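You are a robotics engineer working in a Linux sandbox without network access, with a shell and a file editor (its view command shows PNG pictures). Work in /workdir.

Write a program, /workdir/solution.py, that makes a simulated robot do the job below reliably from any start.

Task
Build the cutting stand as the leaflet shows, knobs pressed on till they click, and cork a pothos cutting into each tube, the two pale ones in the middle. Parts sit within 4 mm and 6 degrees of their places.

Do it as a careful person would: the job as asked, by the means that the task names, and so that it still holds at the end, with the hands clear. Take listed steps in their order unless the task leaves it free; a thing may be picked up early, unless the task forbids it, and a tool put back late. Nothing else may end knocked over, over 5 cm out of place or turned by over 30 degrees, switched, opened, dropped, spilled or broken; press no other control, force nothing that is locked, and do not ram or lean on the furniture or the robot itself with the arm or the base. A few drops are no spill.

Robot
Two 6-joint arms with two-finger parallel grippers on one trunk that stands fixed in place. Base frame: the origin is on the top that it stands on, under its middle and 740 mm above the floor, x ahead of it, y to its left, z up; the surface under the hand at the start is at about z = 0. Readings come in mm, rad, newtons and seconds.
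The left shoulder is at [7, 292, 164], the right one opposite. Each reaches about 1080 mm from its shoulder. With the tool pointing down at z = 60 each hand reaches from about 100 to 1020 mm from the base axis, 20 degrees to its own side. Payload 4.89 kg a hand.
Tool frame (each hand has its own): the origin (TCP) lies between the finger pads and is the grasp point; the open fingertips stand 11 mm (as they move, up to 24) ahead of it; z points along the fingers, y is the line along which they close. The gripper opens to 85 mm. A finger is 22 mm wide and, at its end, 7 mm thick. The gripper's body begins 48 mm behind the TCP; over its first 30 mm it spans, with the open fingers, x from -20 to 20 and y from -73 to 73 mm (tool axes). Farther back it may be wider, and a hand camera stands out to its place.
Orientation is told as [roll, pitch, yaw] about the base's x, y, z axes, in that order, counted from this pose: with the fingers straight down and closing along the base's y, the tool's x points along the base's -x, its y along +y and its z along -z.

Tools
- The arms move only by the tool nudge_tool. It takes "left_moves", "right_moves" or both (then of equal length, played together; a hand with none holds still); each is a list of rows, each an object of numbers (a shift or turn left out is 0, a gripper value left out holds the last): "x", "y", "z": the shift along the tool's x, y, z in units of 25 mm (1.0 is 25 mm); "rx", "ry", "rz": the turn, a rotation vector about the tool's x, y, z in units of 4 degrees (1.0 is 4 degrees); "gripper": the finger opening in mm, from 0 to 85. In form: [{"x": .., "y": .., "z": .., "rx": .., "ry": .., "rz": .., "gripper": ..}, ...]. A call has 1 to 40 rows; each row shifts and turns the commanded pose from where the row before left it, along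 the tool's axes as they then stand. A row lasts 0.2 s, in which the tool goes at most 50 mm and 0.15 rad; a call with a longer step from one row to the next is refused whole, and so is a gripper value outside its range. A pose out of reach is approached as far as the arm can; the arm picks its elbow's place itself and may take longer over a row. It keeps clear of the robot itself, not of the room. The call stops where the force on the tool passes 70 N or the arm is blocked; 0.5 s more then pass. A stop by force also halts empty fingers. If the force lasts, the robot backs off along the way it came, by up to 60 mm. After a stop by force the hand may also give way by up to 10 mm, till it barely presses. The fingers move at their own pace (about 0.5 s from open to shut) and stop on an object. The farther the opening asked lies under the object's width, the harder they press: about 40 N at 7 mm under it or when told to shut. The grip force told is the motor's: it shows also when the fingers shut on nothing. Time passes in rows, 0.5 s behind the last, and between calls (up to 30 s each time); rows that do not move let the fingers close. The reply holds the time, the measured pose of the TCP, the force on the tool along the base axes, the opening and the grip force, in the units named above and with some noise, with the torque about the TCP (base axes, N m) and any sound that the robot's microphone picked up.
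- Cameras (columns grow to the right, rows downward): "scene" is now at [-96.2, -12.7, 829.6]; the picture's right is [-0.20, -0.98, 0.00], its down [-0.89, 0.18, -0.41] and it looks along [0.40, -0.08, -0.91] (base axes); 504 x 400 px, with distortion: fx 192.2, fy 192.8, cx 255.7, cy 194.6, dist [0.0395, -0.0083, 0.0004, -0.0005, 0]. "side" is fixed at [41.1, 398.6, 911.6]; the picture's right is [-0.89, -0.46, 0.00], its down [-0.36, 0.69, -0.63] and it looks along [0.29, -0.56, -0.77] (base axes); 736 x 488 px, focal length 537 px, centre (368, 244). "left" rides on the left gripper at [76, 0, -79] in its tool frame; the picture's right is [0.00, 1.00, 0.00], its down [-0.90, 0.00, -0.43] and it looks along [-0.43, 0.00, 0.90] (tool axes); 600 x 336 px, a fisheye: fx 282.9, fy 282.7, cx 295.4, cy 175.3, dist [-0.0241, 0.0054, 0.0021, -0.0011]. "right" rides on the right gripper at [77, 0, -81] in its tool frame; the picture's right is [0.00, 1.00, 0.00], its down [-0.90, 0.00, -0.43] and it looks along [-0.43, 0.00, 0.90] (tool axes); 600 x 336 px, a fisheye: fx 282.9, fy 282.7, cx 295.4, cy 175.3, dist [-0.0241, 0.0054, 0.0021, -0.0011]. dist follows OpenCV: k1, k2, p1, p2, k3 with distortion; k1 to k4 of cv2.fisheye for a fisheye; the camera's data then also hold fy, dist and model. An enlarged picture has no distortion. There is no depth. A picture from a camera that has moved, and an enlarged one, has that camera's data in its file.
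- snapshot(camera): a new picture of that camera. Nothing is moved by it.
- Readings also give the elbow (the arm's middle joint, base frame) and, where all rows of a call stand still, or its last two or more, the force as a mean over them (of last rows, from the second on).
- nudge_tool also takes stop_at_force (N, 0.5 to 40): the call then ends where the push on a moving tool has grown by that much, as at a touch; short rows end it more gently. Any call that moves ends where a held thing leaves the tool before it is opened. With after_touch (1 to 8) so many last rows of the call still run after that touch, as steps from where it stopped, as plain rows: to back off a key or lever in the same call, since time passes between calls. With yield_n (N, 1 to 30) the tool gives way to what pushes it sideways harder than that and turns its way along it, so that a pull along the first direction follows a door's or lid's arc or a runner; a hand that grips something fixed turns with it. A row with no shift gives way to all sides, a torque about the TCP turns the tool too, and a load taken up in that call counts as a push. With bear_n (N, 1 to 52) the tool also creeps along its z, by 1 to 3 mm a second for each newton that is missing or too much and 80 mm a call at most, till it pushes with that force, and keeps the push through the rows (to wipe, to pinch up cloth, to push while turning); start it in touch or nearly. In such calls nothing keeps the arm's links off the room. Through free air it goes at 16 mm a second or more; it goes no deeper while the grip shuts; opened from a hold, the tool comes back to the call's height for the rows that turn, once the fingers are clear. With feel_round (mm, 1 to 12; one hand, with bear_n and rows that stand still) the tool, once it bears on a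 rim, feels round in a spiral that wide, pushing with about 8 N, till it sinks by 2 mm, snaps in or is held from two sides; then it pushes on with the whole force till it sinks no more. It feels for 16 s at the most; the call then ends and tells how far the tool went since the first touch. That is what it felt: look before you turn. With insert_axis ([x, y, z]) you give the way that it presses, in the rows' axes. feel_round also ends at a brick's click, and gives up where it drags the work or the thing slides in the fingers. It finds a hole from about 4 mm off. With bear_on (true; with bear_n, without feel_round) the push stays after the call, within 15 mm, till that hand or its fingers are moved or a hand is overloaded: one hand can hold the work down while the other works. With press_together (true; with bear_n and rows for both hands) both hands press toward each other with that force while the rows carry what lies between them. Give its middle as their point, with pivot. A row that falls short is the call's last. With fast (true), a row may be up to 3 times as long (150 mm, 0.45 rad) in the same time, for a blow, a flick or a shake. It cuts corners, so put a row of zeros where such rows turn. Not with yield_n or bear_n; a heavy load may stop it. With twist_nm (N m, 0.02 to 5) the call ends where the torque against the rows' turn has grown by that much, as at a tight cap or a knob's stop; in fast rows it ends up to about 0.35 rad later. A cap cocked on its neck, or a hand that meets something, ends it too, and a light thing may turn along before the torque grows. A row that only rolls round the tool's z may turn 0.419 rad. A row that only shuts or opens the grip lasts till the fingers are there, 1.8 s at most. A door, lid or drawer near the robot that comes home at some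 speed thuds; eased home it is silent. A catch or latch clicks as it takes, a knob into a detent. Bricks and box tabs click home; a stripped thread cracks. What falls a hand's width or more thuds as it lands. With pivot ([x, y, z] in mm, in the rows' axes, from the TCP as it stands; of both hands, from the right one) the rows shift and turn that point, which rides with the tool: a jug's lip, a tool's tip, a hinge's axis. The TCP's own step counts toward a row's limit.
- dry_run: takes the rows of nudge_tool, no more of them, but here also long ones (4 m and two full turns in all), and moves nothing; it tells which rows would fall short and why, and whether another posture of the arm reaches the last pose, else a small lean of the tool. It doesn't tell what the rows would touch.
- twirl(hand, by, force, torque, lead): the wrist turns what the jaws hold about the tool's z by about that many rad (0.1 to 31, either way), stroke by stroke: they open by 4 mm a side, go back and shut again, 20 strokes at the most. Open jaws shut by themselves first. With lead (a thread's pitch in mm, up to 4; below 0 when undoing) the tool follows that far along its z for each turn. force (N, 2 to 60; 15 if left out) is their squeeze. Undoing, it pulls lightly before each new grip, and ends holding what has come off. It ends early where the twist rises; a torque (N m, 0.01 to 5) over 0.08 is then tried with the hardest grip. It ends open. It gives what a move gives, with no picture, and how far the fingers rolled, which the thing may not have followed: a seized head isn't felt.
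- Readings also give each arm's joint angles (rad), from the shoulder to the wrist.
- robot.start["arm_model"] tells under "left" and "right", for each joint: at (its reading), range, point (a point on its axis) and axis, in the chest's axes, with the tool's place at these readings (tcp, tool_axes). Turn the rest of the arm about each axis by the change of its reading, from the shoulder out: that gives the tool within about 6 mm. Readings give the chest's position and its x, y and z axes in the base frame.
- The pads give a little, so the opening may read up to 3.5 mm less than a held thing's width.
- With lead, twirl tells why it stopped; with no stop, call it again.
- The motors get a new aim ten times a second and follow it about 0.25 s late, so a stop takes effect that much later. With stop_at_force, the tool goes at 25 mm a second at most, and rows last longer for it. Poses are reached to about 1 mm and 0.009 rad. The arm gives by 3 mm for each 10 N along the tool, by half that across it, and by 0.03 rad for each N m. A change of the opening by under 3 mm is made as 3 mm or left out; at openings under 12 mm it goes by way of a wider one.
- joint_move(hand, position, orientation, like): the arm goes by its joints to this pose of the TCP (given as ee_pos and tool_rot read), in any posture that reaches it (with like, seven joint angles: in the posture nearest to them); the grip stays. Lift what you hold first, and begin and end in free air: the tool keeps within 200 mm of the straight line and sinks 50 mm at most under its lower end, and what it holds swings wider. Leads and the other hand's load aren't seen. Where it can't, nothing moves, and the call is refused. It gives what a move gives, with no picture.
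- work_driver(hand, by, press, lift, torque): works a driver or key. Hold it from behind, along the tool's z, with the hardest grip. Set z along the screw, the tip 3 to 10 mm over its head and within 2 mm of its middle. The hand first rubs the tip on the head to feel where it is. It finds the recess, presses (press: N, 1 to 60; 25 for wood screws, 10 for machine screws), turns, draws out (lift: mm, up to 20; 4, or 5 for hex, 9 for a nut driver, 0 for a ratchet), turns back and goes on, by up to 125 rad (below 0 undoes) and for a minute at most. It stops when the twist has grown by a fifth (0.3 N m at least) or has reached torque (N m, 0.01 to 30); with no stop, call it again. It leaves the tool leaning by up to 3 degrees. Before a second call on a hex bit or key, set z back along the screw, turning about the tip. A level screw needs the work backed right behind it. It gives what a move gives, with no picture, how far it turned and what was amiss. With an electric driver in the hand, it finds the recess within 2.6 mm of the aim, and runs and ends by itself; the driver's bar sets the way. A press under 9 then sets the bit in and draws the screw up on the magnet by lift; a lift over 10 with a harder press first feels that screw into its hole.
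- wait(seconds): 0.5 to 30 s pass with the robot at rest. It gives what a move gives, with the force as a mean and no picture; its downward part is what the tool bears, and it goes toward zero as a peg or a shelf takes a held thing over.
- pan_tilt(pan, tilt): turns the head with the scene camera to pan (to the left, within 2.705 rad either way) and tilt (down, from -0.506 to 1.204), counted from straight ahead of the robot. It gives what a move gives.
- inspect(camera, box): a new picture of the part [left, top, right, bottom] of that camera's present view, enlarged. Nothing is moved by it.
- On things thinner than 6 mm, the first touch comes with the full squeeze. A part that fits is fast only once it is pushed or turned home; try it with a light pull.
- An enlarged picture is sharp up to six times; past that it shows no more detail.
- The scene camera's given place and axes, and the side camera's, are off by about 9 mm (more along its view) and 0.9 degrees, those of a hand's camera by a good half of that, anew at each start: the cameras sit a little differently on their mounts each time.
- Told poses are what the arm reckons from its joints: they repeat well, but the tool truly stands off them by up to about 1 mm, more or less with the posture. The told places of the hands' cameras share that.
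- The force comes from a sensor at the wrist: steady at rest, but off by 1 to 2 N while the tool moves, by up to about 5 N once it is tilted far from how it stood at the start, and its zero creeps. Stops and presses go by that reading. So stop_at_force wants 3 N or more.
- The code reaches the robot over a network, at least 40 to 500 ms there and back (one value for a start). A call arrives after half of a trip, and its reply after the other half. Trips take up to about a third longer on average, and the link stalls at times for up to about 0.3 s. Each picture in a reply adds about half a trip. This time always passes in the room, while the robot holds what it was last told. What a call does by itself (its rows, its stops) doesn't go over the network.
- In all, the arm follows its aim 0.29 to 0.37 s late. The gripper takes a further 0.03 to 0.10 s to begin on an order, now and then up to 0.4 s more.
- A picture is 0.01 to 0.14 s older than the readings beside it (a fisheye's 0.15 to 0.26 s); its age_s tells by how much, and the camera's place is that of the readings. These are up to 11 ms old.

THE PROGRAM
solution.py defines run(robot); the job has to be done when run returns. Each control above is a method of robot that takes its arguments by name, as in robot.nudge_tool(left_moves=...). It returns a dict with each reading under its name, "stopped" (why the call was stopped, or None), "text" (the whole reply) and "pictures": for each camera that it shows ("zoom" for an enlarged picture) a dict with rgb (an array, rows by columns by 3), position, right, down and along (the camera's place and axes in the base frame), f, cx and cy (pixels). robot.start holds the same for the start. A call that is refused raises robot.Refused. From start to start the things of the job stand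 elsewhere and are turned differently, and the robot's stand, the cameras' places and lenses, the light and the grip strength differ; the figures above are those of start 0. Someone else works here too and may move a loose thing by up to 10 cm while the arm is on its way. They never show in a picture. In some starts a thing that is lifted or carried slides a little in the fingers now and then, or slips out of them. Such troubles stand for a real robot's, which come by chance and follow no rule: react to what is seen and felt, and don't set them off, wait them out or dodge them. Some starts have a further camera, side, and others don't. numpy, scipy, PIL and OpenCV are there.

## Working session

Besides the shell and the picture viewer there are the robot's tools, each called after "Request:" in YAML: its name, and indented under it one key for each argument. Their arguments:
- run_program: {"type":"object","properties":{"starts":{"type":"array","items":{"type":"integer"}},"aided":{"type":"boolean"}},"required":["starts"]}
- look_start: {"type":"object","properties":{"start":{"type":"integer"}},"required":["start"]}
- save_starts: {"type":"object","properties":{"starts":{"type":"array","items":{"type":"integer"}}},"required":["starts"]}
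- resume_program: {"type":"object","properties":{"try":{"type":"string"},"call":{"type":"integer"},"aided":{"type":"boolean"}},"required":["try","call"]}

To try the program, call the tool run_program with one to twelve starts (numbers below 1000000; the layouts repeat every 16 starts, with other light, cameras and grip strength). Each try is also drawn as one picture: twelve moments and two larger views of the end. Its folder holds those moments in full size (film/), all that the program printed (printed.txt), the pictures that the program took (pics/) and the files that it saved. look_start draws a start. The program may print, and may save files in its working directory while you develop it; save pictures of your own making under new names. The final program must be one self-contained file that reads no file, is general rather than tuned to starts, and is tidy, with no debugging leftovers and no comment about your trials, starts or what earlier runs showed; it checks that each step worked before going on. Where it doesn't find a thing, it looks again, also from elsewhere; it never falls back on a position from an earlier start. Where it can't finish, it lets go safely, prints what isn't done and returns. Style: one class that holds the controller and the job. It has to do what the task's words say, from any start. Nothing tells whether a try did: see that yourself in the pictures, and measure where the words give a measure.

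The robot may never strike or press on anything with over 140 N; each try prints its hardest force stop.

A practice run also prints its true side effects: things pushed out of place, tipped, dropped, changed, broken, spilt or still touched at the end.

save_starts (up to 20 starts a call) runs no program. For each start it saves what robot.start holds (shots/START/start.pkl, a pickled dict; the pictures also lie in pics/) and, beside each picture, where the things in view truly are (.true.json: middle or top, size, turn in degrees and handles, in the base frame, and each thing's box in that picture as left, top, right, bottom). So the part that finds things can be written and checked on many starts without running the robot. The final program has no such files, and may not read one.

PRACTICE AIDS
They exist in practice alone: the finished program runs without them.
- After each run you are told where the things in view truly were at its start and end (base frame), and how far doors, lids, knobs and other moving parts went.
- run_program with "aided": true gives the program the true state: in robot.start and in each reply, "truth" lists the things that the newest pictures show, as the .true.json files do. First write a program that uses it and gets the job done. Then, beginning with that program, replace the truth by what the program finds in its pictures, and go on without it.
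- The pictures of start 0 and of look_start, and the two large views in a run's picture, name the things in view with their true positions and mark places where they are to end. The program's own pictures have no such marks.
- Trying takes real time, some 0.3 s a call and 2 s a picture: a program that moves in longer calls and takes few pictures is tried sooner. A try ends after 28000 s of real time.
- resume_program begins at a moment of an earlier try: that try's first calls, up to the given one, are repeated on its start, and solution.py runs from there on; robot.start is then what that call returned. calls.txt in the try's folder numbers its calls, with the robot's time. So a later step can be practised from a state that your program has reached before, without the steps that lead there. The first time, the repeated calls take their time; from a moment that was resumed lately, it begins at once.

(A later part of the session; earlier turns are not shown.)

```bash
cd /workdir && cat dev/p6_look.py
```

```text
    # ------------------------------------------------------------ what is where

    def add(self, sort, T, shade=None, on=None):
        thing = SimpleNamespace(name=f"{sort} {next(self.numbers)}", sort=sort, kind=KINDS[sort], shade=shade,
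                                T=None, on=None, sure=False, tries=0)
        self.things.append(thing)
        self.note(thing, T, on)
        return thing

    def note(self, thing, T, on=None):
        """Keeps where the thing is and what it sits in; what sits in it goes along. T is None while it is held."""
        for rider in self.things:
            if rider.on is thing and T is not None:
                self.note(rider, T @ np.linalg.inv(thing.T) @ rider.T, thing)
        if T is not None and on is None:
            if thing.sort == "cutting":
                T, on = pose(T[:3, 3], axes_along(T[:3, 2], Z)), self.round_stem(T)
                T[2, 3] = max(T[2, 3], HOLDER_HEIGHT * (on is self.holder))
            for stand, seat in self.seats(thing.sort):
                off = middle_of(thing.kind.shape, T) - middle_of(thing.kind.shape, seat)
                if thing.sort == "knob" and np.linalg.norm(off * (1, 1, 0.6)) < 9:
                    T, on = shifted(seat, off * (1, 1, 0)), stand
                elif T[2, 2] > 0.98 and apart(T, seat)[0] < (9 if thing.sort == "tube" else 3.5):
                    T, on = seat if thing.sort == "tube" else T, stand
        thing.T, thing.on = T, on
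        if T is None:
            self.blocks[thing.name] = []
        else:
            self.blocks[thing.name] = cutting_blocks(T) if thing.sort == "cutting" else boxes(thing.kind.shape, T)

    def forget(self, thing, place):
        """Gives the thing up as lost somewhere near this place."""
        log('  FORGET', thing.name, np.round(place))
        self.things = [known for known in self.things if known is not thing]
        self.last_seen[thing.sort] = [np.array(place), *self.last_seen[thing.sort][:2]]
        self.lost.append(thing.sort)
        del self.blocks[thing.name]

    def all_of(self, *sorts):
        return [thing for thing in self.things if thing.sort in sorts]

    def unfitted(self, sort, shade=None):
        """The known things of this sort and shade that aren't part of the stand yet."""
        return [thing for thing in self.all_of(sort) if thing.on is not self.plinth and shade in (None, thing.shade)]

    def holder_holes(self):
        return [self.holder.T @ pose((x, 0, HOLDER_HEIGHT)) for x in HOLDER_HOLES]

    def round_stem(self, T):
        """The holder or the tube in which the stem of a cutting at this pose stands, or None."""
        mouths = [(self.holder, hole) for hole in self.holder_holes()]
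        mouths += [(tube, tube.T @ pose(145 * Z)) for tube in self.all_of("tube") if tube.on]
        stem = carry(T, np.outer(np.arange(-85, 5, 5), Z))
        return next((stand for stand, mouth in mouths
                     if T[2, 2] > 0.4 and np.linalg.norm(stem - mouth[:3, 3], axis=1).min() < 14), None)

    def seats(self, sort):
        """Where a thing of this sort can sit in the plinth or the rack, as (the stand, the pose)."""
        return ([(self.plinth, self.plinth.T @ seat) for step, seat, _ in STEPS if step == sort]
                + [(self.rack, self.rack.T @ pose((x, 0, 6))) for x in RACK_HOLES if sort == "tube"])

    # ------------------------------------------------------------ looking

    def screens(self, without=(), leaves=False):
        """The blocks that hide what lies behind them."""
        return [b for name, blocks in self.blocks.items() if name not in without
                and name.split()[0] not in ("top", "unseen", "walls", "guard", "tube")
                for b in (blocks[:-1] if name.startswith("cutting") and not leaves else blocks)]

    def shoot(self, hand, without=()):
        """A picture from a hand's camera, as a view in which the robot and the known things hide what they cover."""
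        picture = self.robot.inspect(camera=hand, box=ZOOM)["pictures"]["zoom"]
        hidden = []
        for side in HANDS:
            centres, radii = arm_balls(arm_rods(self.arms[side], arm_at(self.arms[side], self.joints(side)[None])[1]))
            opening = min(self.width(side), 85)
            balls = np.vstack([pad_balls(opening), hand_balls(opening)[7 * (side == hand):]])
            hidden += [np.column_stack([centres[0], radii + 12])[:-4 if side == hand else None],
                       np.column_stack([carry(self.tool(side), balls[:, :3]), balls[:, 3] + 2])]
        view = make_view(picture, self.eye[hand], hidden)
        veil(view, self.screens(without))
        return view

    def tool_for_view(self, hand, target, distance, yaw, lean=0.0, heading=0.0):
        """The tool pose from which the camera looks at the target, leaning by that much from straight down."""
        axes = turn(Z, heading) @ turn(Y, lean) @ turn(Z, yaw - heading) @ np.column_stack([Y, X, -Z])
        return pose(np.asarray(target, float) - distance * axes[:, 2], axes) @ np.linalg.inv(self.mount[hand])

    def viewpoints(self, hand, points, distance, without):
        """Tool poses with a view of the points: the poses, the directions of view and how good each view is."""
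        target, arm = points.mean(0), self.arms[hand]
        slants = [(0, 0), *itertools.product((22, 42, 60, 76), range(0, 360, 30))]
        options = np.array([(far, yaw, *slant) for far in (0, 70, 160) for yaw in range(0, 360, 45) for slant in slants])
        poses = np.stack([self.tool_for_view(hand, target, distance + far, *rest) for far, *rest in options])
        free = self.room_at(hand, poses, np.vstack([pad_balls(85), hand_balls(85)]), self.obstacles_for(hand)) > 25
        poses, options = poses[free], options[free]
        eyes, Q = (poses @ self.mount[hand])[:, :3, 3], joints_for(arm, poses)[0]
        centres, radii = arm_balls(arm_rods(arm, arm_at(arm, Q)[1])[:4])
        screens = self.screens(without, True) + self.arm_blocks(other(hand), self.rest[other(hand)])[:7]
        seen = np.zeros(len(poses))
        if len(self.load[other(hand)]):
            screens += ball_blocks(self.tool(other(hand)), hand_balls(self.width(other(hand)))[::2], 2)
        for point in points:
            seen += (hits(point, eyes - point, screens) > 1) & (rod_gap(centres, radii, eyes, point + 0 * eyes, 10) > 0)
        return poses, unit(target - eyes), seen / len(points) - options[:, 0] / 900 - (options[:, 2] / 130) ** 2

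    def look(self, hand, points, count, distance=200, without=(), views=(), axis=0 * Z):
        """Adds views of the points, from well spread places, up to count; the other hand helps where this one can't.

        The views of a thin thing with this axis are across it, and spread round it.
        """
        views, across = list(views), np.eye(3) - np.outer(axis, axis)
        for side in (hand, other(hand)):
            if len(views) >= count or len(self.load[side]) or side != hand and len(views) > 1:
                continue
            poses, ways, merit = self.viewpoints(side, points, distance, without)
            Q, merit = joints_for(self.arms[side], poses)[0], merit - 0.7 * (ways @ axis) ** 2
            for _ in range(count + 10):
                if len(views) == count or not np.any(merit > 0):
                    break
                spreads = [90 - np.abs(angle_between(ways @ across, view.told[:3, 2] @ across) - 90) for view in views]
                spread = np.min([*spreads, np.full(len(ways), 60)], 0)
                best = np.argmax(merit + spread / 70 - 0.06 * np.abs(Q - self.joints(side)).max(1) - 9 * (merit <= 0))
                if self.travel(side, poses[best], 85, tries=12):
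                    views.append(self.shoot(side, without))
                    merit[angle_between(ways, ways[best]) < 12] = 0
                else:
                    merit[np.abs(Q - Q[best]).max(1) < 0.5] = 0
        return views

    def look_at(self, hand, thing, count, views=()):
        """Adds close views of the thing, up to count."""
        distance = 300 if np.ptp(thing.kind.balls[:, 0]) > 150 else 190
        axis = thing.T[:3, 2] * (thing.sort in ("cutting", "tube"))
        return self.look(hand, self.marks_of(thing), count, distance, [thing.name], views, axis)

    # ------------------------------------------------------------ finding

    def survey(self):
        """Looks over the whole top with both hands, sets their cameras right and notes all that they show."""
        stations = {"right": ((230, -330, 520, 30), (460, -330, 520, 0), (200, -90, 520, 40), (450, -70, 520, 0),
                              (300, -20, 400, -75), (300, -20, 380, 90)),
                    "left": ((430, 100, 520, 0), (400, 320, 520, 0), (170, 220, 520, -40), (300, 20, 400, 75),
                             (300, 20, 380, -90))}
        seen = {hand: [] for hand in HANDS}
        for hand in HANDS[::-1]:
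            for x, y, distance, yaw in stations[hand]:
                if any(self.travel(hand, self.tool_for_view(hand, (x, y, 0), distance, yaw + by), 85) for by in (0, 30, -30, 90)):
                    seen[hand].append(self.shoot(hand))
                if seen["right"] and len(self.blocks["unseen"]) < 3:
                    self.blocks["unseen"].append(block(matches(HOLDER, seen["right"])[0][1], (165, 45, 205)))
                    log('  holder first', fmt(self.blocks["unseen"][-1][0]))
        views = seen["left"] + seen["right"]
        boards = [(shape, matches(shape, views)[0][1]) for shape in (PLINTH, RAIL)]
        for hand in HANDS:
            boards = list(zip((PLINTH, RAIL), calibrate(self.eye[hand], seen[hand], boards)))
        leaflet = matches(LEAFLET, views, ((380, 680), (-300, 250)), turns=(-15, 15))[0][1]
        self.blocks["leaflet"] = leaflet_blocks(leaflet)
        score, second = matches(LEAFLET, views, ((380, 680), (leaflet[1, 3] + 420, 800)), turns=(-9, 9))[0]
        if score > 0.2:
            self.blocks["other kit"] = other_kit_blocks(second)
        self.holder = self.add("holder", locate(HOLDER, views)[0][1])
        self.rack = self.add("rack", [T for _, T in locate(RACK, views, 5) if apart(T, self.holder.T)[0] > 160][0])
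        self.plinth = self.add("plinth", boards[0][1])
        for _, hole in self.seats("tube")[4:]:
            self.add("tube", hole)
        for view in views:
            veil(view, self.screens())
        self.blocks["walls"] = find_walls(views, leaflet[0, 3] + 205)
        rail = self.add("rail", boards[1][1])
        self.blocks["unseen"] = [block(pose((330, -100, 0)), (400, 570, 70)), block(self.holder.T, (160, 50, 205))]
        for hand in HANDS[::-1]:
            seen[hand] += self.look(hand, self.marks_of(self.plinth), 4, 250, [self.plinth.name, rail.name])
            own = [view for view in seen[hand] if view.eye is self.eye[hand]]
            self.note(self.plinth, calibrate(self.eye[hand], own, boards, (3, 2, 2))[0])
            if hand == "right":
                seen[hand] += self.look(hand, carry(self.holder.T, brick((-130, 0, 130), (-45, 45), [25])), 4, 340)
        views = seen["left"] + seen["right"]
        for sort in ("upright", "knob", "cutting"):
            self.discover(sort, views, TABLE, heights=[0])
        del self.blocks["unseen"][0]
        save_views(views, 'survey')
        for view in views:
            veil(view, self.screens())
        cuttings = [b for cutting in self.all_of("cutting") for b in self.blocks[cutting.name]]
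        self.unseen = unseen_share(views) + (gap(CELLS[:, None], np.zeros(1), cuttings) < 50)

    def discover(self, sort, views, area, heights=(0, 28)):
        """Notes the things of this sort that the views show in the area and that aren't known yet."""
        kind = KINDS[sort]
        if sort == "cutting":
            known = [thing.T for thing in self.all_of(sort) if thing.T is not None]
            mouths = [seat for _, seat in self.seats(sort) if self.fitted("rail", STEPS[2][1])]
            found = find_cuttings(views, area, known, self.holder_holes(), mouths)
        else:
            found = find_tubes(views, area) if sort == "tube" else locate(kind.shape, views, kind.count, heights, area=area)
        log('  discover', sort, [(round(s, 2), fmt(T)) for s, T in found[:5]])
        for share, T in found:
            shade = shade_of(T, views) if sort == "cutting" else None
            solid = self.obstacles(["unseen", *(cutting.name for cutting in self.all_of("cutting"))])
            apart_from_all = sort == "cutting" or gap(middle_of(kind.shape, T)[None, None], np.zeros(1), solid) > 2
            missing = sum(thing.shade == shade for thing in self.all_of(sort)) < (2 if shade else kind.count)
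            if share > (0.25 if sort == "knob" else 0.5) and apart_from_all and missing:
                self.add(sort, T, shade).sure = share > 0.75

    def search(self, sort, enough, looks=14):
        """Looks near the last place of such a thing, and where the top was seen least, till there is enough."""
        low = self.obstacles(["top", "unseen", *(thing.name for thing in self.all_of("cutting"))])
        need = self.unseen + 0.01 + sum(100 * np.exp(-np.linalg.norm(CELLS - place, axis=1) / 120)
                                        for place in self.last_seen[sort])
        need *= gap(CELLS[:, None] - np.outer((0, 16), Z), np.zeros(2), low) > 5
        near, views, height = KDTree(CELLS).query_ball_point(CELLS, 75), [], 190 if sort == "tube" else 75
        for _ in range(looks):
            if enough():
                break
            patch = np.array(max(near, key=lambda cells: need[cells].sum()))
            points = CELLS[patch[np.argsort(-need[patch])[:16:2]]]
            log('  search', sort, np.round(points.mean(0)))
            before, middles = self.blocks["unseen"], (points.mean(0), *self.last_seen[sort])
            self.blocks["unseen"] = before + [block(pose(middle * (1, 1, 0)), (200, 200, height)) for middle in middles]
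            new = self.look(nearer_hand(points[0]), points + (height - 75) * Z / 3, 3 + (sort == "tube"), 225 + height)
            self.blocks["unseen"] = before
            need *= unseen_share(new)
            need[patch] *= 0.1
            views = views[-9:] + new
            if new:
                self.discover(sort, views, around(points.mean(0), 200))
        return enough()

    def recover(self):
        """Looks for the things that were given up as lost."""
        while self.lost:
            sort = self.lost.pop()
            self.search(sort, lambda: len(self.all_of(sort)) == KINDS[sort].count, 6)

    def marks_of(self, thing):
        """Points of the thing that a view should show."""
        if thing.sort == "cutting":
            return carry(thing.T, np.outer((-70, -35, 4, 8, 12), Z))
        corners = np.vstack(thing.kind.shape.solids)
        return carry(thing.T, np.linspace(corners.min(0), corners.max(0), 7)[1:-1])

    def refit(self, thing, views):
        """The thing's pose by these views, and how well they agree with it; after a poor fit it is sought close by."""
        shape, place = thing.kind.shape, thing.T[:3, 3]
        others = [known.T for known in self.all_of(thing.sort) if known is not thing and known.T is not None]
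        if thing.sort == "knob":
            return fit_knob(thing.T, views)
        if thing.sort == "tube":
            T, share = fit_tube(thing.T, views)
            return tube_at_rest(T), share
        if thing.sort == "cutting":
            T, share = fit_cutting(thing.T, views, firmness=2.0)
            found = [fit_corked(pose(place), views)[::-1]] if thing.on and thing.T[2, 2] > 0.97 else []
            if thing.on is self.holder:
                found.append(fit_standing(min(self.holder_holes(), key=lambda hole: apart(hole, thing.T)[0]), views)[::-1])
            if max([(share, T), *found], key=lambda match: match[0])[0] < 0.7:
                found += find_cuttings(views, around(place, 60), others)
        else:
            T, share = fit_part(shape, thing.T, views)
            turns = None if shape is UPRIGHT else yaw_of(thing.T) + np.array([-80, 80])
            found = locate(shape, views, 2, area=around(place, 120), turns=turns) if share < 0.85 else []
            found = [(score - 0.1, F) for score, F in found if all(len(distinct(shape, [(1, F), (1, O)])) > 1 for O in others)]
        return max([(share, T), *found], key=lambda match: match[0])[::-1]

    def examine(self, hand, thing):
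        """Looks closely at the thing, unless that was just done, and notes where it is. Returns whether it is there."""
        if thing is self.examined:
            return True
        self.examined = thing
        if thing.on is self.rack:
            self.follow(hand, thing.on)
            return True
        views = self.look_at(hand, thing, 2 if thing.sort in ("upright", "rail") else 3)
        if len(views) < 2:
            return True
        T, share = self.refit(thing, views)
        log('  examine', thing.name, fmt(T), round(share, 2), np.round(apart(T, thing.T), 1))
        if share < (0.35 if thing.sort == "knob" else 0.45):
            self.forget(thing, thing.T[:3, 3])
            if thing.on is self.holder:
                self.follow(hand, self.holder)
            self.discover(thing.sort, views, around(T[:3, 3], 120))
            return False
        self.note(thing, T)
        thing.shade, thing.sure = thing.shade and shade_of(T, views), True
        if thing.sort == "cutting" and len(self.all_of("knob")) < 2:
            self.discover("knob", views, around(T[:3, 3], 80))
        if thing.sort == "knob" and abs(T[2, 2]) < 0.5:
            views = self.look(hand, self.marks_of(thing), 3, 170, [thing.name], axis=np.cross(Z, T[:3, 2])) + views
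            self.note(thing, fit_knob(T, views)[0])
        if thing.sort == "tube" and T[2, 2] < 0.9:
            self.tell_ends(hand, thing)
        return True

    def tell_ends(self, hand, tube):
        """Looks closely at both ends of a fallen tube, to note which is its bottom."""
        def rounded(T):
            views = self.look(hand, carry(T, np.outer((-5, 0, 10), Z)), 1, 170, [tube.name], axis=2 * T[:3, 2])
            save_views(views, f'end{self.robot.n}'); log('  END', self.robot.n, np.round(T[:3].ravel(), 4).tolist())
            return sum(roundness(T, view) for view in views)

        self.note(tube, max((tube.T, other_way_up(tube.T, 145)), key=rounded))

    def follow(self, hand, stand):
        """Looks whether the plinth, the rack or the holder is where it was, and finds it anew if it isn't."""
        views = self.look_at(hand, stand, 2)
        T, share = self.refit(stand, views) if views else (stand.T, 1)
        log('  follow', stand.name, fmt(T), round(share, 2), np.round(apart(T, stand.T), 1))
        if share < 0.5:
            without = [thing.name for thing in self.things if stand is thing or stand is thing.on]
            T, share = self.refit(stand, views + self.look(hand, self.marks_of(stand), 3, 480, without))
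            log('  found', stand.name, fmt(T), round(share, 2), np.round(apart(T, stand.T), 1))
        self.note(stand, T)
```

```bash
cd /workdir && cat dev/p5_motion.py
```

```text
# ---------------------------------------------------------------- the robot at work

APPROACH, HOVER = 50, 14

# An arm at rest is folded on its own side, or swung inward where its shoulder's housing would be in the way.
FOLDED = {hand: np.array([swing, -0.45, 1.25, 0.8, np.pi / 2, 0]) for hand, swing in zip(HANDS, (-0.5, 0.3))}
SWUNG_IN = np.array([1.1, -0.1, 1.0, 2.1, np.pi / 2, 0])


class CuttingStand:
    """The controller of both arms, and the job."""

    def __init__(self, robot):
        self.robot, self.state = robot, robot.start
        self.arms = {hand: make_arm(hand, robot.start) for hand in HANDS}
        self.aim = {hand: self.tool(hand) for hand in HANDS}
        self.opening = {hand: 85.0 for hand in HANDS}
        self.load = {hand: np.zeros((0, 4)) for hand in HANDS}
        self.mount = {hand: np.linalg.inv(self.tool(hand)) @ told_camera(robot.start["pictures"][hand]) for hand in HANDS}
        self.eye = {hand: SimpleNamespace(fix=np.eye(4), cast=None) for hand in HANDS}
        self.blocks = {"trunk": trunk_blocks(self.arms.values()), "guard": guard_blocks(self.arms.values()),
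                       "top": [block(pose(-500 * Z), (3000, 3000, 500))], "walls": wall_blocks(),
                       "unseen": [block(pose((510, 0, 0)), (220, 900, 200)), block(pose((680, 0, 0)), (70, 900, 268))]}
        self.rest = dict(FOLDED)
        self.random = np.random.default_rng(0)
        self.things, self.numbers, self.unseen = [], itertools.count(), np.ones(len(CELLS))
        self.last_seen, self.lost = {sort: [] for sort in KINDS}, []
        self.plinth = self.holder = self.rack = self.examined = None
        self.failures, self.bumps, self.clicks, self.holder_shift = [], {hand: [] for hand in HANDS}, 0, np.zeros(3)

    # ------------------------------------------------------------ moving

    def tool(self, hand):
        axes = Rotation.from_euler("xyz", self.state[hand + "_tool_rot"]).as_matrix() @ FINGERS_DOWN
        return pose(self.state[hand + "_ee_pos"], axes)

    def width(self, hand):
        return self.state[hand + "_grip_width"]

    def joints(self, hand):
        return joints_for(self.arms[hand], self.aim[hand][None])[0][0]

    def squeezes(self, hand):
        return self.state[hand + "_finger_force"] > 0.35

    def holds(self, hand):
        """Whether the fingers press on something; they are given a moment to settle before the answer is no."""
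        return self.squeezes(hand) or any(self.settled_squeeze(hand) > 0.35 for _ in range(2))

    def send(self, hand, poses, opening=None, **options):
        """Plays tool poses, one a row. Returns why the robot stopped early, or None."""
        stopped = None
        while len(poses) and not stopped:
            poses = in_rows([self.aim[hand], *poses])
            now, poses = poses[:40], poses[40:]
            rows = [row_between(A, B) for A, B in zip([self.aim[hand], *now], now)]
            if opening is not None:
                rows[0]["gripper"] = self.opening[hand] = float(opening)
            self.state = self.robot.nudge_tool(**{hand + "_moves": rows}, **options)
            tool, stopped, opening = self.tool(hand), self.state["stopped"], None
            self.clicks += "heard:" in self.state["text"] and "snap" in self.state["text"]
            off, twist = apart(now[-1], tool)
            if not stopped and off > 2.5 and "out of reach" in self.state["text"]:
                stopped = "out of reach"
                self.bumps[hand].append(joints_for(self.arms[hand], now[-1:])[0][0])
            self.aim[hand] = tool if stopped or off > 2.5 or twist > 1.2 else now[-1].copy()
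            if stopped and "left the tool" in stopped and self.squeezes(hand):
                passed = np.argmin([sum(apart(T, tool)) for T in now])
                poses, stopped = np.concatenate([now[max(passed, 1):], poses]), None
        return stopped

    def slide(self, hand, goal, speed=150, **options):
        """Moves the tool on a straight line, at this speed in mm a second."""
        way, twist = apart(self.aim[hand], goal)
        rows = int(np.ceil(max(way / (0.2 * speed), twist / 7, 1)))
        return self.send(hand, between(self.aim[hand], goal, np.arange(1, rows + 1) / rows), **options)

    def grip(self, hand, opening):
        self.send(hand, [self.aim[hand]], opening)

    def settled_squeeze(self, hand):
        self.send(hand, [self.aim[hand]] * 2)
        return self.state[hand + "_finger_force"]

    def pinch(self, hand, width, force):
        """Closes lightly on something soft of this width, and a little deeper each time that this force isn't reached.

        Jaws that end short of their order squeeze hard. So the last order is only 2.6 mm under the present opening:
        they make it as their least step of 3 mm, and still get there against the load.
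        """
        def squeeze():
            return np.mean([self.settled_squeeze(hand) for _ in range(3)])

        for spare in (0.1, -0.2, -0.5, -0.8):
            for more in (6.3, 3.15, 0):
                self.grip(hand, width + spare + more)
                if self.squeezes(hand) and squeeze() > 1.4:
                    return
            self.grip(hand, self.width(hand) - 2.6)
            if squeeze() > force:
                return

    def obstacles(self, without=()):
        return [b for name, blocks in self.blocks.items() if name not in without for b in blocks]

    def obstacles_for(self, hand, without=()):
        """What a hand has to keep clear of while the other arm is at rest."""
        return self.obstacles(without) + self.arm_blocks(other(hand), self.rest[other(hand)])

    def arm_blocks(self, hand, Q):
        T, joints = arm_at(self.arms[hand], Q[None])
        blocks = [rod(a[0], b[0], radius + 20) for a, b, radius, _ in arm_rods(self.arms[hand], joints)]
        blocks += ball_blocks(T[0], self.load[hand][::len(self.load[hand]) // 12 + 1], 25)
        return blocks + [block(T[0] @ pose((20, 0, -65)), (70, 65, 85), 25)]

    def clearance(self, hand, Q, balls, blocks):
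        """How far the arm and the balls on its tool stay from the blocks and the arm, for each row of joint angles."""
        T, joints = arm_at(self.arms[hand], Q)
        rods = arm_rods(self.arms[hand], joints)
        (centres, radii), at = arm_balls(rods), placed_balls(T, balls)
        upper, wrist = rods[0][3] + rods[1][3], rods[-1][3]
        least = np.minimum(gap(at, balls[:, 3], blocks), gap(centres[:, upper:], radii[upper:] + 8, blocks))
        foreign = [b for b in blocks if not any(b is own for own in self.blocks["trunk"] + self.blocks["guard"])]
        for shoulder in ((centres[:, :upper], radii[:upper] + 8), keel_balls(self.arms[hand], joints)):
            least = np.minimum(least, 5 * gap(*shoulder, foreign))
        least = np.minimum(least, rod_gap(at, balls[:, 3], *rods[3][:3]) - 3)
        for a, b, radius, _ in rods[:2]:
            least = np.minimum(least, rod_gap(at, balls[:, 3], a, b, radius + 23))
            least = np.minimum(least, rod_gap(centres[:, -wrist:], radii[-wrist:], a, b, radius + 33))
        for bump in self.bumps[hand]:
            least = np.minimum(least, 10 * joint_span(Q, bump) - 50)
        return least

    def room_at(self, hand, T, balls, blocks):
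        """The clearance at each of the tool poses; far below zero where a pose is out of reach."""
        Q, reached = joints_for(self.arms[hand], T)
        room = np.full(len(T), -1e3)
        if reached.any():
            room[reached] = self.clearance(hand, Q[reached], balls, blocks)
        return room

    def route(self, hand, goal, opening, tries, care=1.0):
        """Joint angles, closely spaced, along a free way to the goal pose; None if no way is found.

        Away from its ends, the way keeps more and more clear of all that is known, and high over what isn't.
        """
        arm, ends = self.arms[hand], np.stack([self.aim[hand], goal])
        (first, last), (_, reached) = joints_for(arm, ends)
        balls = np.vstack([pad_balls(opening), hand_balls(opening), self.load[hand]])
        blocks = self.obstacles() + self.arm_blocks(other(hand), self.joints(other(hand)))
        rooms, heights = self.clearance(hand, np.stack([first, last]), balls, blocks), lowest(ends, balls)

        def free_part(a, b):
            Q = np.linspace(a, b, int(joint_span(a, b)) + 2)
            T = arm_at(arm, Q)[0]
            off = np.linalg.norm(T[:, None, :3, 3] - ends[:, :3, 3], axis=2)
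            free = self.clearance(hand, Q, balls, blocks) >= np.minimum(25 * care, (rooms + 0.1 * care * off).min(1)) - 1.5
            free &= lowest(T, balls) >= care * np.minimum(140, (heights + 0.25 * off).min(1) - 15)
            free &= np.abs(joints_for(arm, T)[0] - Q).max(1) < 0.01
            return Q[:np.argmin([*free, False])]

        def waypoint(turns, corner):
            """Above the ends at first; then near the corner, or on the way from it to a posture with the hand high."""
            T = arm_at(arm, corner[None])[0]
            by = (60, 140, 260)[turns] * Z if turns < 3 else self.random.uniform((-120, -120, -20), (120, 120, 160))
            (near,), (fine,) = joints_for(arm, shifted(T, by))
            high = self.random.uniform((-0.6, -0.4, 0.9, 0.8, 1.2, -2), (1.2, 0.5, 2.0, 2.2, 1.9, 2))
            return near if fine and (turns < 3 or turns % 2) else corner + (high - corner) * self.random.uniform(0.2, 1, 6)

        return connect(first, last, free_part, waypoint, tries) if reached and rooms[1] > -3 else None

    def travel(self, hand, goal, opening=None, alone=True, tries=120):
        """Takes the tool round everything known to the goal pose. Returns whether it got there."""
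        if alone:
            self.park(other(hand))
        if opening is not None and opening < self.width(hand) - 5:
            self.grip(hand, opening)
        widest = min(max(opening or 0, self.width(hand)), 85)
        Q = self.route(hand, goal, widest, tries)
        if Q is None and tries > 50:
            Q = self.route(hand, goal, widest, tries, care=0.35)
        if Q is None:
            return False
        T = arm_at(self.arms[hand], Q)[0]
        spins = Rotation.from_matrix(T[:-1, :3, :3].transpose(0, 2, 1) @ T[1:, :3, :3]).magnitude()
        steps = np.maximum(np.linalg.norm(np.diff(T[:, :3, 3], axis=0), axis=1) / 45, spins / 0.135)
        gone = np.r_[0, np.cumsum(np.maximum(steps, np.abs(np.diff(Q, axis=0)).max(1) / 0.2) + 1e-9)]
        rows = np.arange(int(np.ceil(gone[-1])) + 2)
        pace = np.minimum(1, np.minimum(rows + 1, len(rows) - rows) / 3)
        marks = np.cumsum(pace) / pace.sum() * gone[-1]
        poses = arm_at(self.arms[hand], np.column_stack([np.interp(marks, gone, q) for q in Q.T]))[0]
        poses[-1] = goal
        stopped = self.send(hand, [*poses, goal], opening)
        if stopped and "left the tool" not in stopped:
            log('  BUMP', hand, stopped)
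            self.bumps[hand].append(self.joints(hand))
            gone = joint_span(Q, self.joints(hand)).argmin()
            self.send(hand, T[max(gone - 12, 0):gone][::-2])
        off, twist = apart(goal, self.tool(hand))
        return not stopped and off < 4 and twist < 2

    def rests_for(self, place):
        """The postures of rest that may leave room at this place, the likelier first."""
        hand = nearer_hand(place)
        away = gap(place[None, None], np.array([200]), self.arm_blocks(hand, FOLDED[hand])[:1])[0] + 200
        rests = [dict(FOLDED), {**FOLDED, hand: SWUNG_IN}]
        return rests[::-1] if away < 60 else rests[:1 + (away < 200)]

    def park(self, hand):
        """Takes the arm to its posture of rest, if it isn't there yet."""
        rest = arm_at(self.arms[hand], self.rest[hand][None])[0][0]
        return apart(rest, self.aim[hand])[0] < 5 or self.travel(hand, rest, alone=False)
```

```bash
cd /workdir && cat dev/p4_find.py
```

```text
# ---------------------------------------------------------------- finding things

TABLE = ((-110, 760), (-640, 520))
CELL = 3.0


def ground(area, z=0.0):
    """The points of a level grid over the area, as rows along x by columns along y."""
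    x, y = np.meshgrid(np.arange(*area[0], CELL), np.arange(*area[1], CELL), indexing="ij")
    return np.stack([x, y, z + 0 * x], axis=2)


CELLS = ground(TABLE, 18)[::7, ::7].reshape(-1, 3)


def around(place, radius):
    return (place[0] - radius, place[0] + radius), (place[1] - radius, place[1] + radius)


def unseen_share(views):
    """For each of the top's cells, how likely these views would have missed a thing there."""
    return 0.4 ** sum((sighted(view, CELLS)[1] for view in views), np.zeros(len(CELLS)))


def matches(shape, views, area=TABLE, turns=None, height=0.0, count=1):
    """The poses in which the shape best explains its colour in the views, as (score, pose), best first."""
    found = []
    for rest in shape.rests:
        probe = rest.probe
        extent = np.linalg.norm(probe[:, :2], axis=1).max()
        margin = int(extent / CELL) + 1
        wider = [(low - margin * CELL, high + margin * CELL) for low, high in area]
        maps = {z: tint_at(views, shape.tint, ground(wider, z + height))[0].astype(np.float32) for z in set(probe[:, 2])}
        step = min(np.degrees(5 / extent), 10)
        best, best_turn = -np.ones(next(iter(maps.values())).shape), 0
        for degrees in np.arange(*((0, rest.period) if turns is None else turns), step):
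            cells = np.round(probe[:, :2] @ turn(Z, degrees)[:2, :2].T / CELL).astype(int) + margin
            score = 0
            for z, colour in maps.items():
                level = probe[:, 2] == z
                kernel = np.bincount(cells[level] @ (2 * margin + 1, 1), probe[level, 3], (2 * margin + 1) ** 2)
                score = score + cv2.filter2D(colour, -1, kernel.reshape(2 * margin + 1, -1), borderType=cv2.BORDER_CONSTANT)
            best, best_turn = np.maximum(best, score), np.where(score > best, degrees, best_turn)
        best, best_turn = best[margin:-margin, margin:-margin], best_turn[margin:-margin, margin:-margin]
        peaks = np.argwhere(best == ndimage.maximum_filter(best, 9))
        for i, j in sorted(peaks, key=lambda at: -best[tuple(at)])[:4 * count]:
            T = flat_pose(area[0][0] + CELL * i, area[1][0] + CELL * j, height, best_turn[i, j]) @ rest.pose
            found.append((float(best[i, j]), T))
    return distinct(shape, found)[:count]


def middle_of(shape, T):
    return carry(T, (shape.solids[0].min(0) + shape.solids[0].max(0)) / 2) if hasattr(shape, "solids") else T[:3, 3]


def fit_part(shape, T, views, reaches=(8, 4, 2)):
    """As fit, for a thing that stands on the top; a loose part that doesn't fit so may rest on something else."""
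    T, share = fit(shape, T, views, ON_TOP, reaches, firmness=1.5)
    if 0.1 < share < 0.75 and any(shape is part for part in (UPRIGHT, RAIL, KNOB)):
        raised, better = fit(shape, T, views, FREE[:, :3] if shape is KNOB else FREE, (14, 10, 6, 4, 2.5), firmness=0.5)
        if better > share + 0.15 and carry(raised, np.vstack(shape.solids))[:, 2].min() > -3:
            return raised, better
    return T, share


def locate(shape, views, count=1, heights=(0,), **search):
    """The best fitting poses of the shape, as (share of its edges that agree, pose), best first."""
    found = [T for z in heights for score, T in matches(shape, views, height=z, count=count + 3, **search) if score > 0.12]
    # The tall sides of the rack and the holder blur their matches, so their edges are also sought from farther off.
    wide = [(), (28,)] if shape.tint == "pine" else [()]
    return distinct(shape, [fit_part(shape, T, views, (*first, 14, 8, 4, 2.5))[::-1] for T in found for first in wide])


def distinct(shape, found):
    kept = []
    for score, T in sorted(found, key=lambda match: -match[0]):
        if all(np.linalg.norm(middle_of(shape, T) - middle_of(shape, better)) > 22 for _, better in kept):
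            kept.append((score, T))
    return kept


def directions(count):
    """Unit vectors spread evenly over the sphere."""
    z = 1 - (2 * np.arange(count) + 1) / count
    a = np.arange(count) * np.pi * (3 - np.sqrt(5))
    return np.column_stack([np.sqrt(1 - z * z) * np.cos(a), np.sqrt(1 - z * z) * np.sin(a), z])


def read(volume, corner, spacing, points):
    """The values of a grid of cubes at these points."""
    cells = np.clip(np.round((points - corner) / spacing).astype(int), 0, np.array(volume.shape) - 1)
    return volume[cells[..., 0], cells[..., 1], cells[..., 2]]


def rod_freedom(T):
    return np.column_stack([FREE[:, :3], np.vstack([np.zeros((3, 2)), T[:3, :2]])])


def other_way_up(T, length):
    return T @ pose(length * Z, turn(X, 180))


def bore_seen(T, views):
    """How surely the views show the rim of a knob's bore at T's origin; below zero if they show a plain face."""
    total = 0
    for view in views:
        uv, seen = sighted(view, carry(T, lathe(*((0, r) for r in (3, 3.8, 4.6, 5.4, 7, 7.8)), sides=16)), "brass")
        light = np.log(balanced(view, uv).mean(1) + 10).reshape(6, 16)
        rim = np.median(light[4:].min(0) - light[:4].min(0))
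        facing = T[:3, 2] @ unit(T[:3, 3] - view.told[:3, 3])
        if facing > 0.25: log('    bore', round(facing, 2), round(rim, 2), round(seen.mean(), 2))
        total += ramp(facing, 0.25, 0.6) * ramp(seen.mean(), 0.6, 1) * (ramp(rim, 0, 0.24) - 0.5)
    return total


def fit_knob(T, views):
    """As fit_part, for a knob in any attitude."""
    attitudes = [np.eye(3)] + [turn(Z, yaw) @ turn(Y, 90) for yaw in range(0, 180, 30)]
    fits = [fit_part(KNOB, pose(middle_of(KNOB, T), axes) @ pose(-11.5 * Z), views) for axes in attitudes]
    log('    knob', [round(s, 2) for _, s in fits])
    T, share = max(fits, key=lambda found: found[1] + 0.06 * found[0][2, 2])
    return max((T, other_way_up(T, 23)), key=lambda T: bore_seen(T, views)), share


def roundness(T, view):
    """How much better the tube's rounded bottom than a square end fits the view at T's origin."""
    light = cv2.GaussianBlur(np.log(balanced(view).mean(2) + 10), (0, 0), 0.8)
    shifts, strengths = np.array(list(itertools.product(np.arange(-3, 3.1, 0.5), [0], np.arange(-7, 7.1, 0.5)))), []
    T = pose(T[:3, 3], axes_along(T[:3, 2], np.cross(T[:3, 2], view.told[:3, 2])))
    for shape in (TUBE, SQUARE_END):
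        points, normals = outline(shape, T, view, 1.5)
        end = (points - T[:3, 3]) @ T[:3, 2] < 12
        uv, normals = project(view, points[end] + (shifts @ T[:3, :3].T)[:, None])[0], normals[end]
        step = np.abs(sample(light, uv + 1.5 * normals) - sample(light, uv - 1.5 * normals))
        strengths.append(np.minimum(step / 0.06, 1).mean(1).max() if end.any() else 0)
    log('    roundness', np.round(strengths, 2))
    return strengths[0] - strengths[1]


def fit_tube(T, views):
    """The pose that lays a tube on the views, and how well they agree with it, from 0 to 1."""
    heights = np.arange(-60, 206)
    window = np.r_[np.full(10, -1.5), np.full(10, 2), np.ones(126), np.full(10, 2), np.full(10, -1.5)] / 166
    for reach in (12, 7, 4):
        T, _ = fit(None, T, views, rod_freedom(T), [reach] * 2, tube_marks, 0.3)
        ridges = [glass_ridge(T, view, heights, 1) for view in views]
        along = sum(np.maximum(ridge.max(1), 0) * seen for ridge, _, _, seen in ridges) / (sum(seen for *_, seen in ridges) + 0.7)
        score = np.correlate(along, window)
        T = T @ pose((score.argmax() - 50) * Z)
    return T, float(min(2.2 * score.max(), 1))


def tube_at_rest(T):
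    """Sets a tube that nearly stands upright, and one that nearly lies on the top level."""
    middle, axis = middle_of(TUBE, T), T[:3, 2]
    if abs(axis[2]) > 0.99:
        axis = Z
    elif abs(axis[2]) < 0.12 and middle[2] < 17:
        middle[2], axis = 12.5, axis * (1, 1, 0)
    return pose(middle, axes_along(axis)) @ pose(-72.5 * Z)


def tube_matches(views, area):
    """Poses of a rod of glass with none round it, in any attitude, as (score, pose), best first."""
    wider, spacing = [(low - 80, high + 80) for low, high in area], 2 * CELL
    layers = [tint_at(views, "glass", ground(wider, z)[::2, ::2]) for z in np.arange(0, 290, spacing)]
    glass = ndimage.uniform_filter(np.stack([value ** 2 * count / (count + 1) * (count > 1) for value, count in layers], 2), 2)
    glass -= 0.8 * ndimage.uniform_filter(glass, 9)
    corner, ways, found = np.array([wider[0][0], wider[1][0], 0]) - CELL, directions(1200)[:610], []
    for cell in np.argsort(-glass, axis=None)[:3000:2]:
        middle = corner + spacing * np.array(np.unravel_index(cell, glass.shape))
        way = ways[middle[2] - 72 * ways[:, 2] > -8]
        along = read(glass, corner, spacing, middle + way[:, None] * np.arange(-66, 67, 11)[:, None])
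        score = np.sqrt(np.maximum(along, 0)).mean(1)
        if len(way):
            found.append((float(score.max()), pose(middle, axes_along(way[score.argmax()])) @ pose(-72.5 * Z)))
    return distinct(TUBE, found)


def find_tubes(views, area):
    """The tubes in the area, as (agreement, pose), best first."""
    fits = [fit_tube(T, views) for _, T in tube_matches(views, area)[:24]]
    return distinct(TUBE, [(share, tube_at_rest(T)) for T, share in fits])


def cutting_matches(views, area, top=125):
    """Poses where a cork has a thin green stem on one side and leaves on the other, as (score, pose), best first."""
    wider = [(low - 90, high + 90) for low, high in area]
    levels, corner = np.arange(0, top + 90, CELL), np.array([wider[0][0], wider[1][0], 0])

    def volume(name):
        """How well each cube has the colour in all views, in per cent."""
        layers = (tint_at(views, name, ground(wider, z)) for z in levels)
        return np.stack([np.int8(100 * value ** 2 * count / (count + 0.5) * (count > 1) + 0.5) for value, count in layers], 2)

    green, cork = volume("stem"), ndimage.uniform_filter(volume("cork"), 5)
    leafy = ndimage.maximum_filter(ndimage.uniform_filter(green, 3), 7)
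    thin = ndimage.maximum_filter(np.minimum(green // 2, green - ndimage.uniform_filter(green, 5)), 2)
    likely = (cork > 29) & (ndimage.maximum_filter(green, 21) > 30)
    likely[1::2] = likely[:, 1::2] = likely[:, :, 1::2] = likely[:, :, :2] = likely[:, :, levels > top] = False
    ways, found = directions(1500), []
    for middle in corner + CELL * np.argwhere(likely):
        way = ways[middle[2] - 90 * ways[:, 2] > -6]
        stem = read(thin, corner, CELL, middle - way[:, None] * np.arange(24, 86, 6)[:, None]).mean(1) / 50
        leaves = read(leafy, corner, CELL, middle + way[:, None] * np.arange(30, 76, 15)[:, None]).mean(1) / 100
        score = np.maximum(stem, 0) * (0.3 + leaves) * read(cork, corner, CELL, middle[None]) / 100
        found.append((float(score.max()), pose(middle - 3 * way[score.argmax()], axes_along(way[score.argmax()]))))
    return distinct(CORK, [match for match in found if match[0] > 0.02])


def leafiness(T, views):
    """How surely there is green where the cutting's leaves should be."""
    rings = np.stack([lathe((z, 0), (z, 7), (z, 14), (z, 21), sides=12) for z in (48, 62)])
    value, count = tint_at(views, "green", carry(T, rings))
    return float(np.mean((value * (count > 0)).max(1))) if count.any() else 0.5


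def stem_share(T, views):
    """How much of the stem shows as a thin green line in these views; a stretch that leaves cover doesn't count."""
    stem = [stem_marks(T, view, 1) for view in views]
    error, weight = np.concatenate([mark_errors(m, T)[0] for m in stem]), np.concatenate([m.weight for m in stem])
    green = np.concatenate([tint(m.view, "green", project(m.view, carry(T, m.local))[0]) for m in stem])
    return float((np.sum(weight * (np.abs(error) < 6)) + 1) / (np.sum(1 - green * (1 - weight)) + 3))


def fit_cutting(T, views, firmness=0.0):
    """The pose that lays the cork's outline and the stem on the views, and how well all agrees, from 0 to 1."""
    anchor = T
    for reach in (8, 5, 3, 2):
        T, _ = fit(CORK, T, views, rod_freedom(T), [reach], stem_marks, firmness, anchor)
    inside = tint_at(views, "cork", carry(T, lathe((-6, 5), (4, 9), (12, 9), sides=6)))[0].mean()
    edges = max(fit(CORK, T, views, FIXED, [2])[1], 0)
    return T, float(np.sqrt(stem_share(T, views) * inside * (0.4 + 0.6 * edges) * min(1, 0.1 + 1.2 * leafiness(T, views))))


def fit_stem(T, views):
    """As fit_cutting, by the stem alone, for a cutting whose cork the fingers hide; every view that shows it must agree."""
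    T, _ = fit(None, T, views, np.kron(np.eye(2), T[:3, :2]), (14, 10, 6, 4, 2), stem_marks, 3.0)
    shares = sorted(stem_share(T, [view]) for view in views)
    return T, float(np.mean(shares) * shares[len(shares) > 2])


def fit_corked(T, views):
    """As fit_cutting, for a cutting whose cork is in a hole or perched on its rim, with its stem out of sight."""
    fits = [fit(HEAD, shifted(T, height * Z), views, FREE[:, :3], (5, 3, 2), firmness=3.0) for height in (0, 6.5, 13)]
    log('    heights', [(round(s, 2), round(F[2, 3] - T[2, 3])) for F, s in fits])
    T, edges = max(fits[:1] + [found for found in fits if found[0][2, 3] > T[2, 3] + 5],
                   key=lambda found: found[1] + 0.1 * ramp(found[0][2, 3] - T[2, 3], 5, 9))
    inside = tint_at(views, "cork", carry(T, lathe((5, 7), (11, 7), sides=6)))[0].mean()
    log('    corked', round(edges, 2), round(inside, 2), round(leafiness(T, views), 2))
    return T, float(np.sqrt(inside * (0.3 + 0.7 * max(edges, 0))) * leafiness(T, views))


def fit_standing(T, views):
    """As fit_cutting, for a cutting in a hole of the holder: its cork hardly shows on the pine, but its stem and leaves do."""
    T, _ = fit(HEAD, T, views, np.kron(np.eye(2), T[:3, :2]), (4, 3, 2), stem_marks, 10.0)
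    return T, leafiness(T, views) * stem_share(T, views)


def same_cutting(A, B):
    """Whether two poses lean on the same cork or the same stem."""
    off = A[:3, 3] - B[:3, 3] + 6 * (A[:3, 2] - B[:3, 2])
    stem = carry(np.linalg.inv(B) @ A, np.outer((-30, -55, -80), Z))
    astray = np.linalg.norm(stem - np.outer(np.clip(stem[:, 2], -95, 60), Z), axis=1)
    return np.linalg.norm(off * (1, 1, 0.6)) < (19 if angle_between(A[:3, 2], B[:3, 2]) > 35 else 24) or np.median(astray) < 9


def find_cuttings(views, area, known, holes=(), mouths=()):
    """The cuttings that aren't at the known poses, as (agreement, pose), best first.

    They are sought in the area, in these holes of the holder and in these mouths of tubes.
    """
    kept = [(1, T) for T in known]
    fits = [fit_cutting(T, views)[::-1] for _, T in cutting_matches(views, area)[:32]]
    for fitter, places in ((fit_standing, holes), (fit_corked, [*holes, *mouths])):
        fits += [fitter(T, views)[::-1] for T in places if tint_at(views, "green", carry(T, 50 * Z))[1] > 1]
    for score, T in sorted(fits, key=lambda match: -match[0]):
        if score > 0.4 and not any(same_cutting(T, better) for _, better in kept):
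            kept.append((score, T))
    return kept[len(known):]


def shade_of(T, views):
    """Whether the cutting is dark or pale, by the hue of its stem and its leaves."""
    local = np.vstack([np.outer(np.arange(-80, -20, 0.5), Z), lathe((45, 4), (55, 10), (55, 20), (70, 10), sides=12)])
    votes = [[1.0]]
    for view in views:
        uv, seen = sighted(view, carry(T, local))
        votes.append(tint(view, "dark", uv)[seen & (tint(view, "green", uv) > 0.8)])
    return "dark" if np.mean(np.concatenate(votes)) > 0.5 else "pale"


def find_walls(views, farthest):
    """The blocks of the walls behind and to the right of the top, from their brown skirting."""
    brown, count = tint_at(views, "skirting", ground(((100, 900), (-850, 500))))

    def first(seen, brown, start, step):
        band = np.sum(brown * seen, 1) > 0.4 * np.maximum(np.sum(seen, 1), 12)
        return start + step * np.argmax(band)

    back = first(count[180:, 110:] > 0, brown[180:, 110:], 640, CELL)
    right = first(count[:150, 110::-1].T > 0, brown[:150, 110::-1].T, -520, -CELL)
    return wall_blocks(min(back, farthest), min(right, -535))
```

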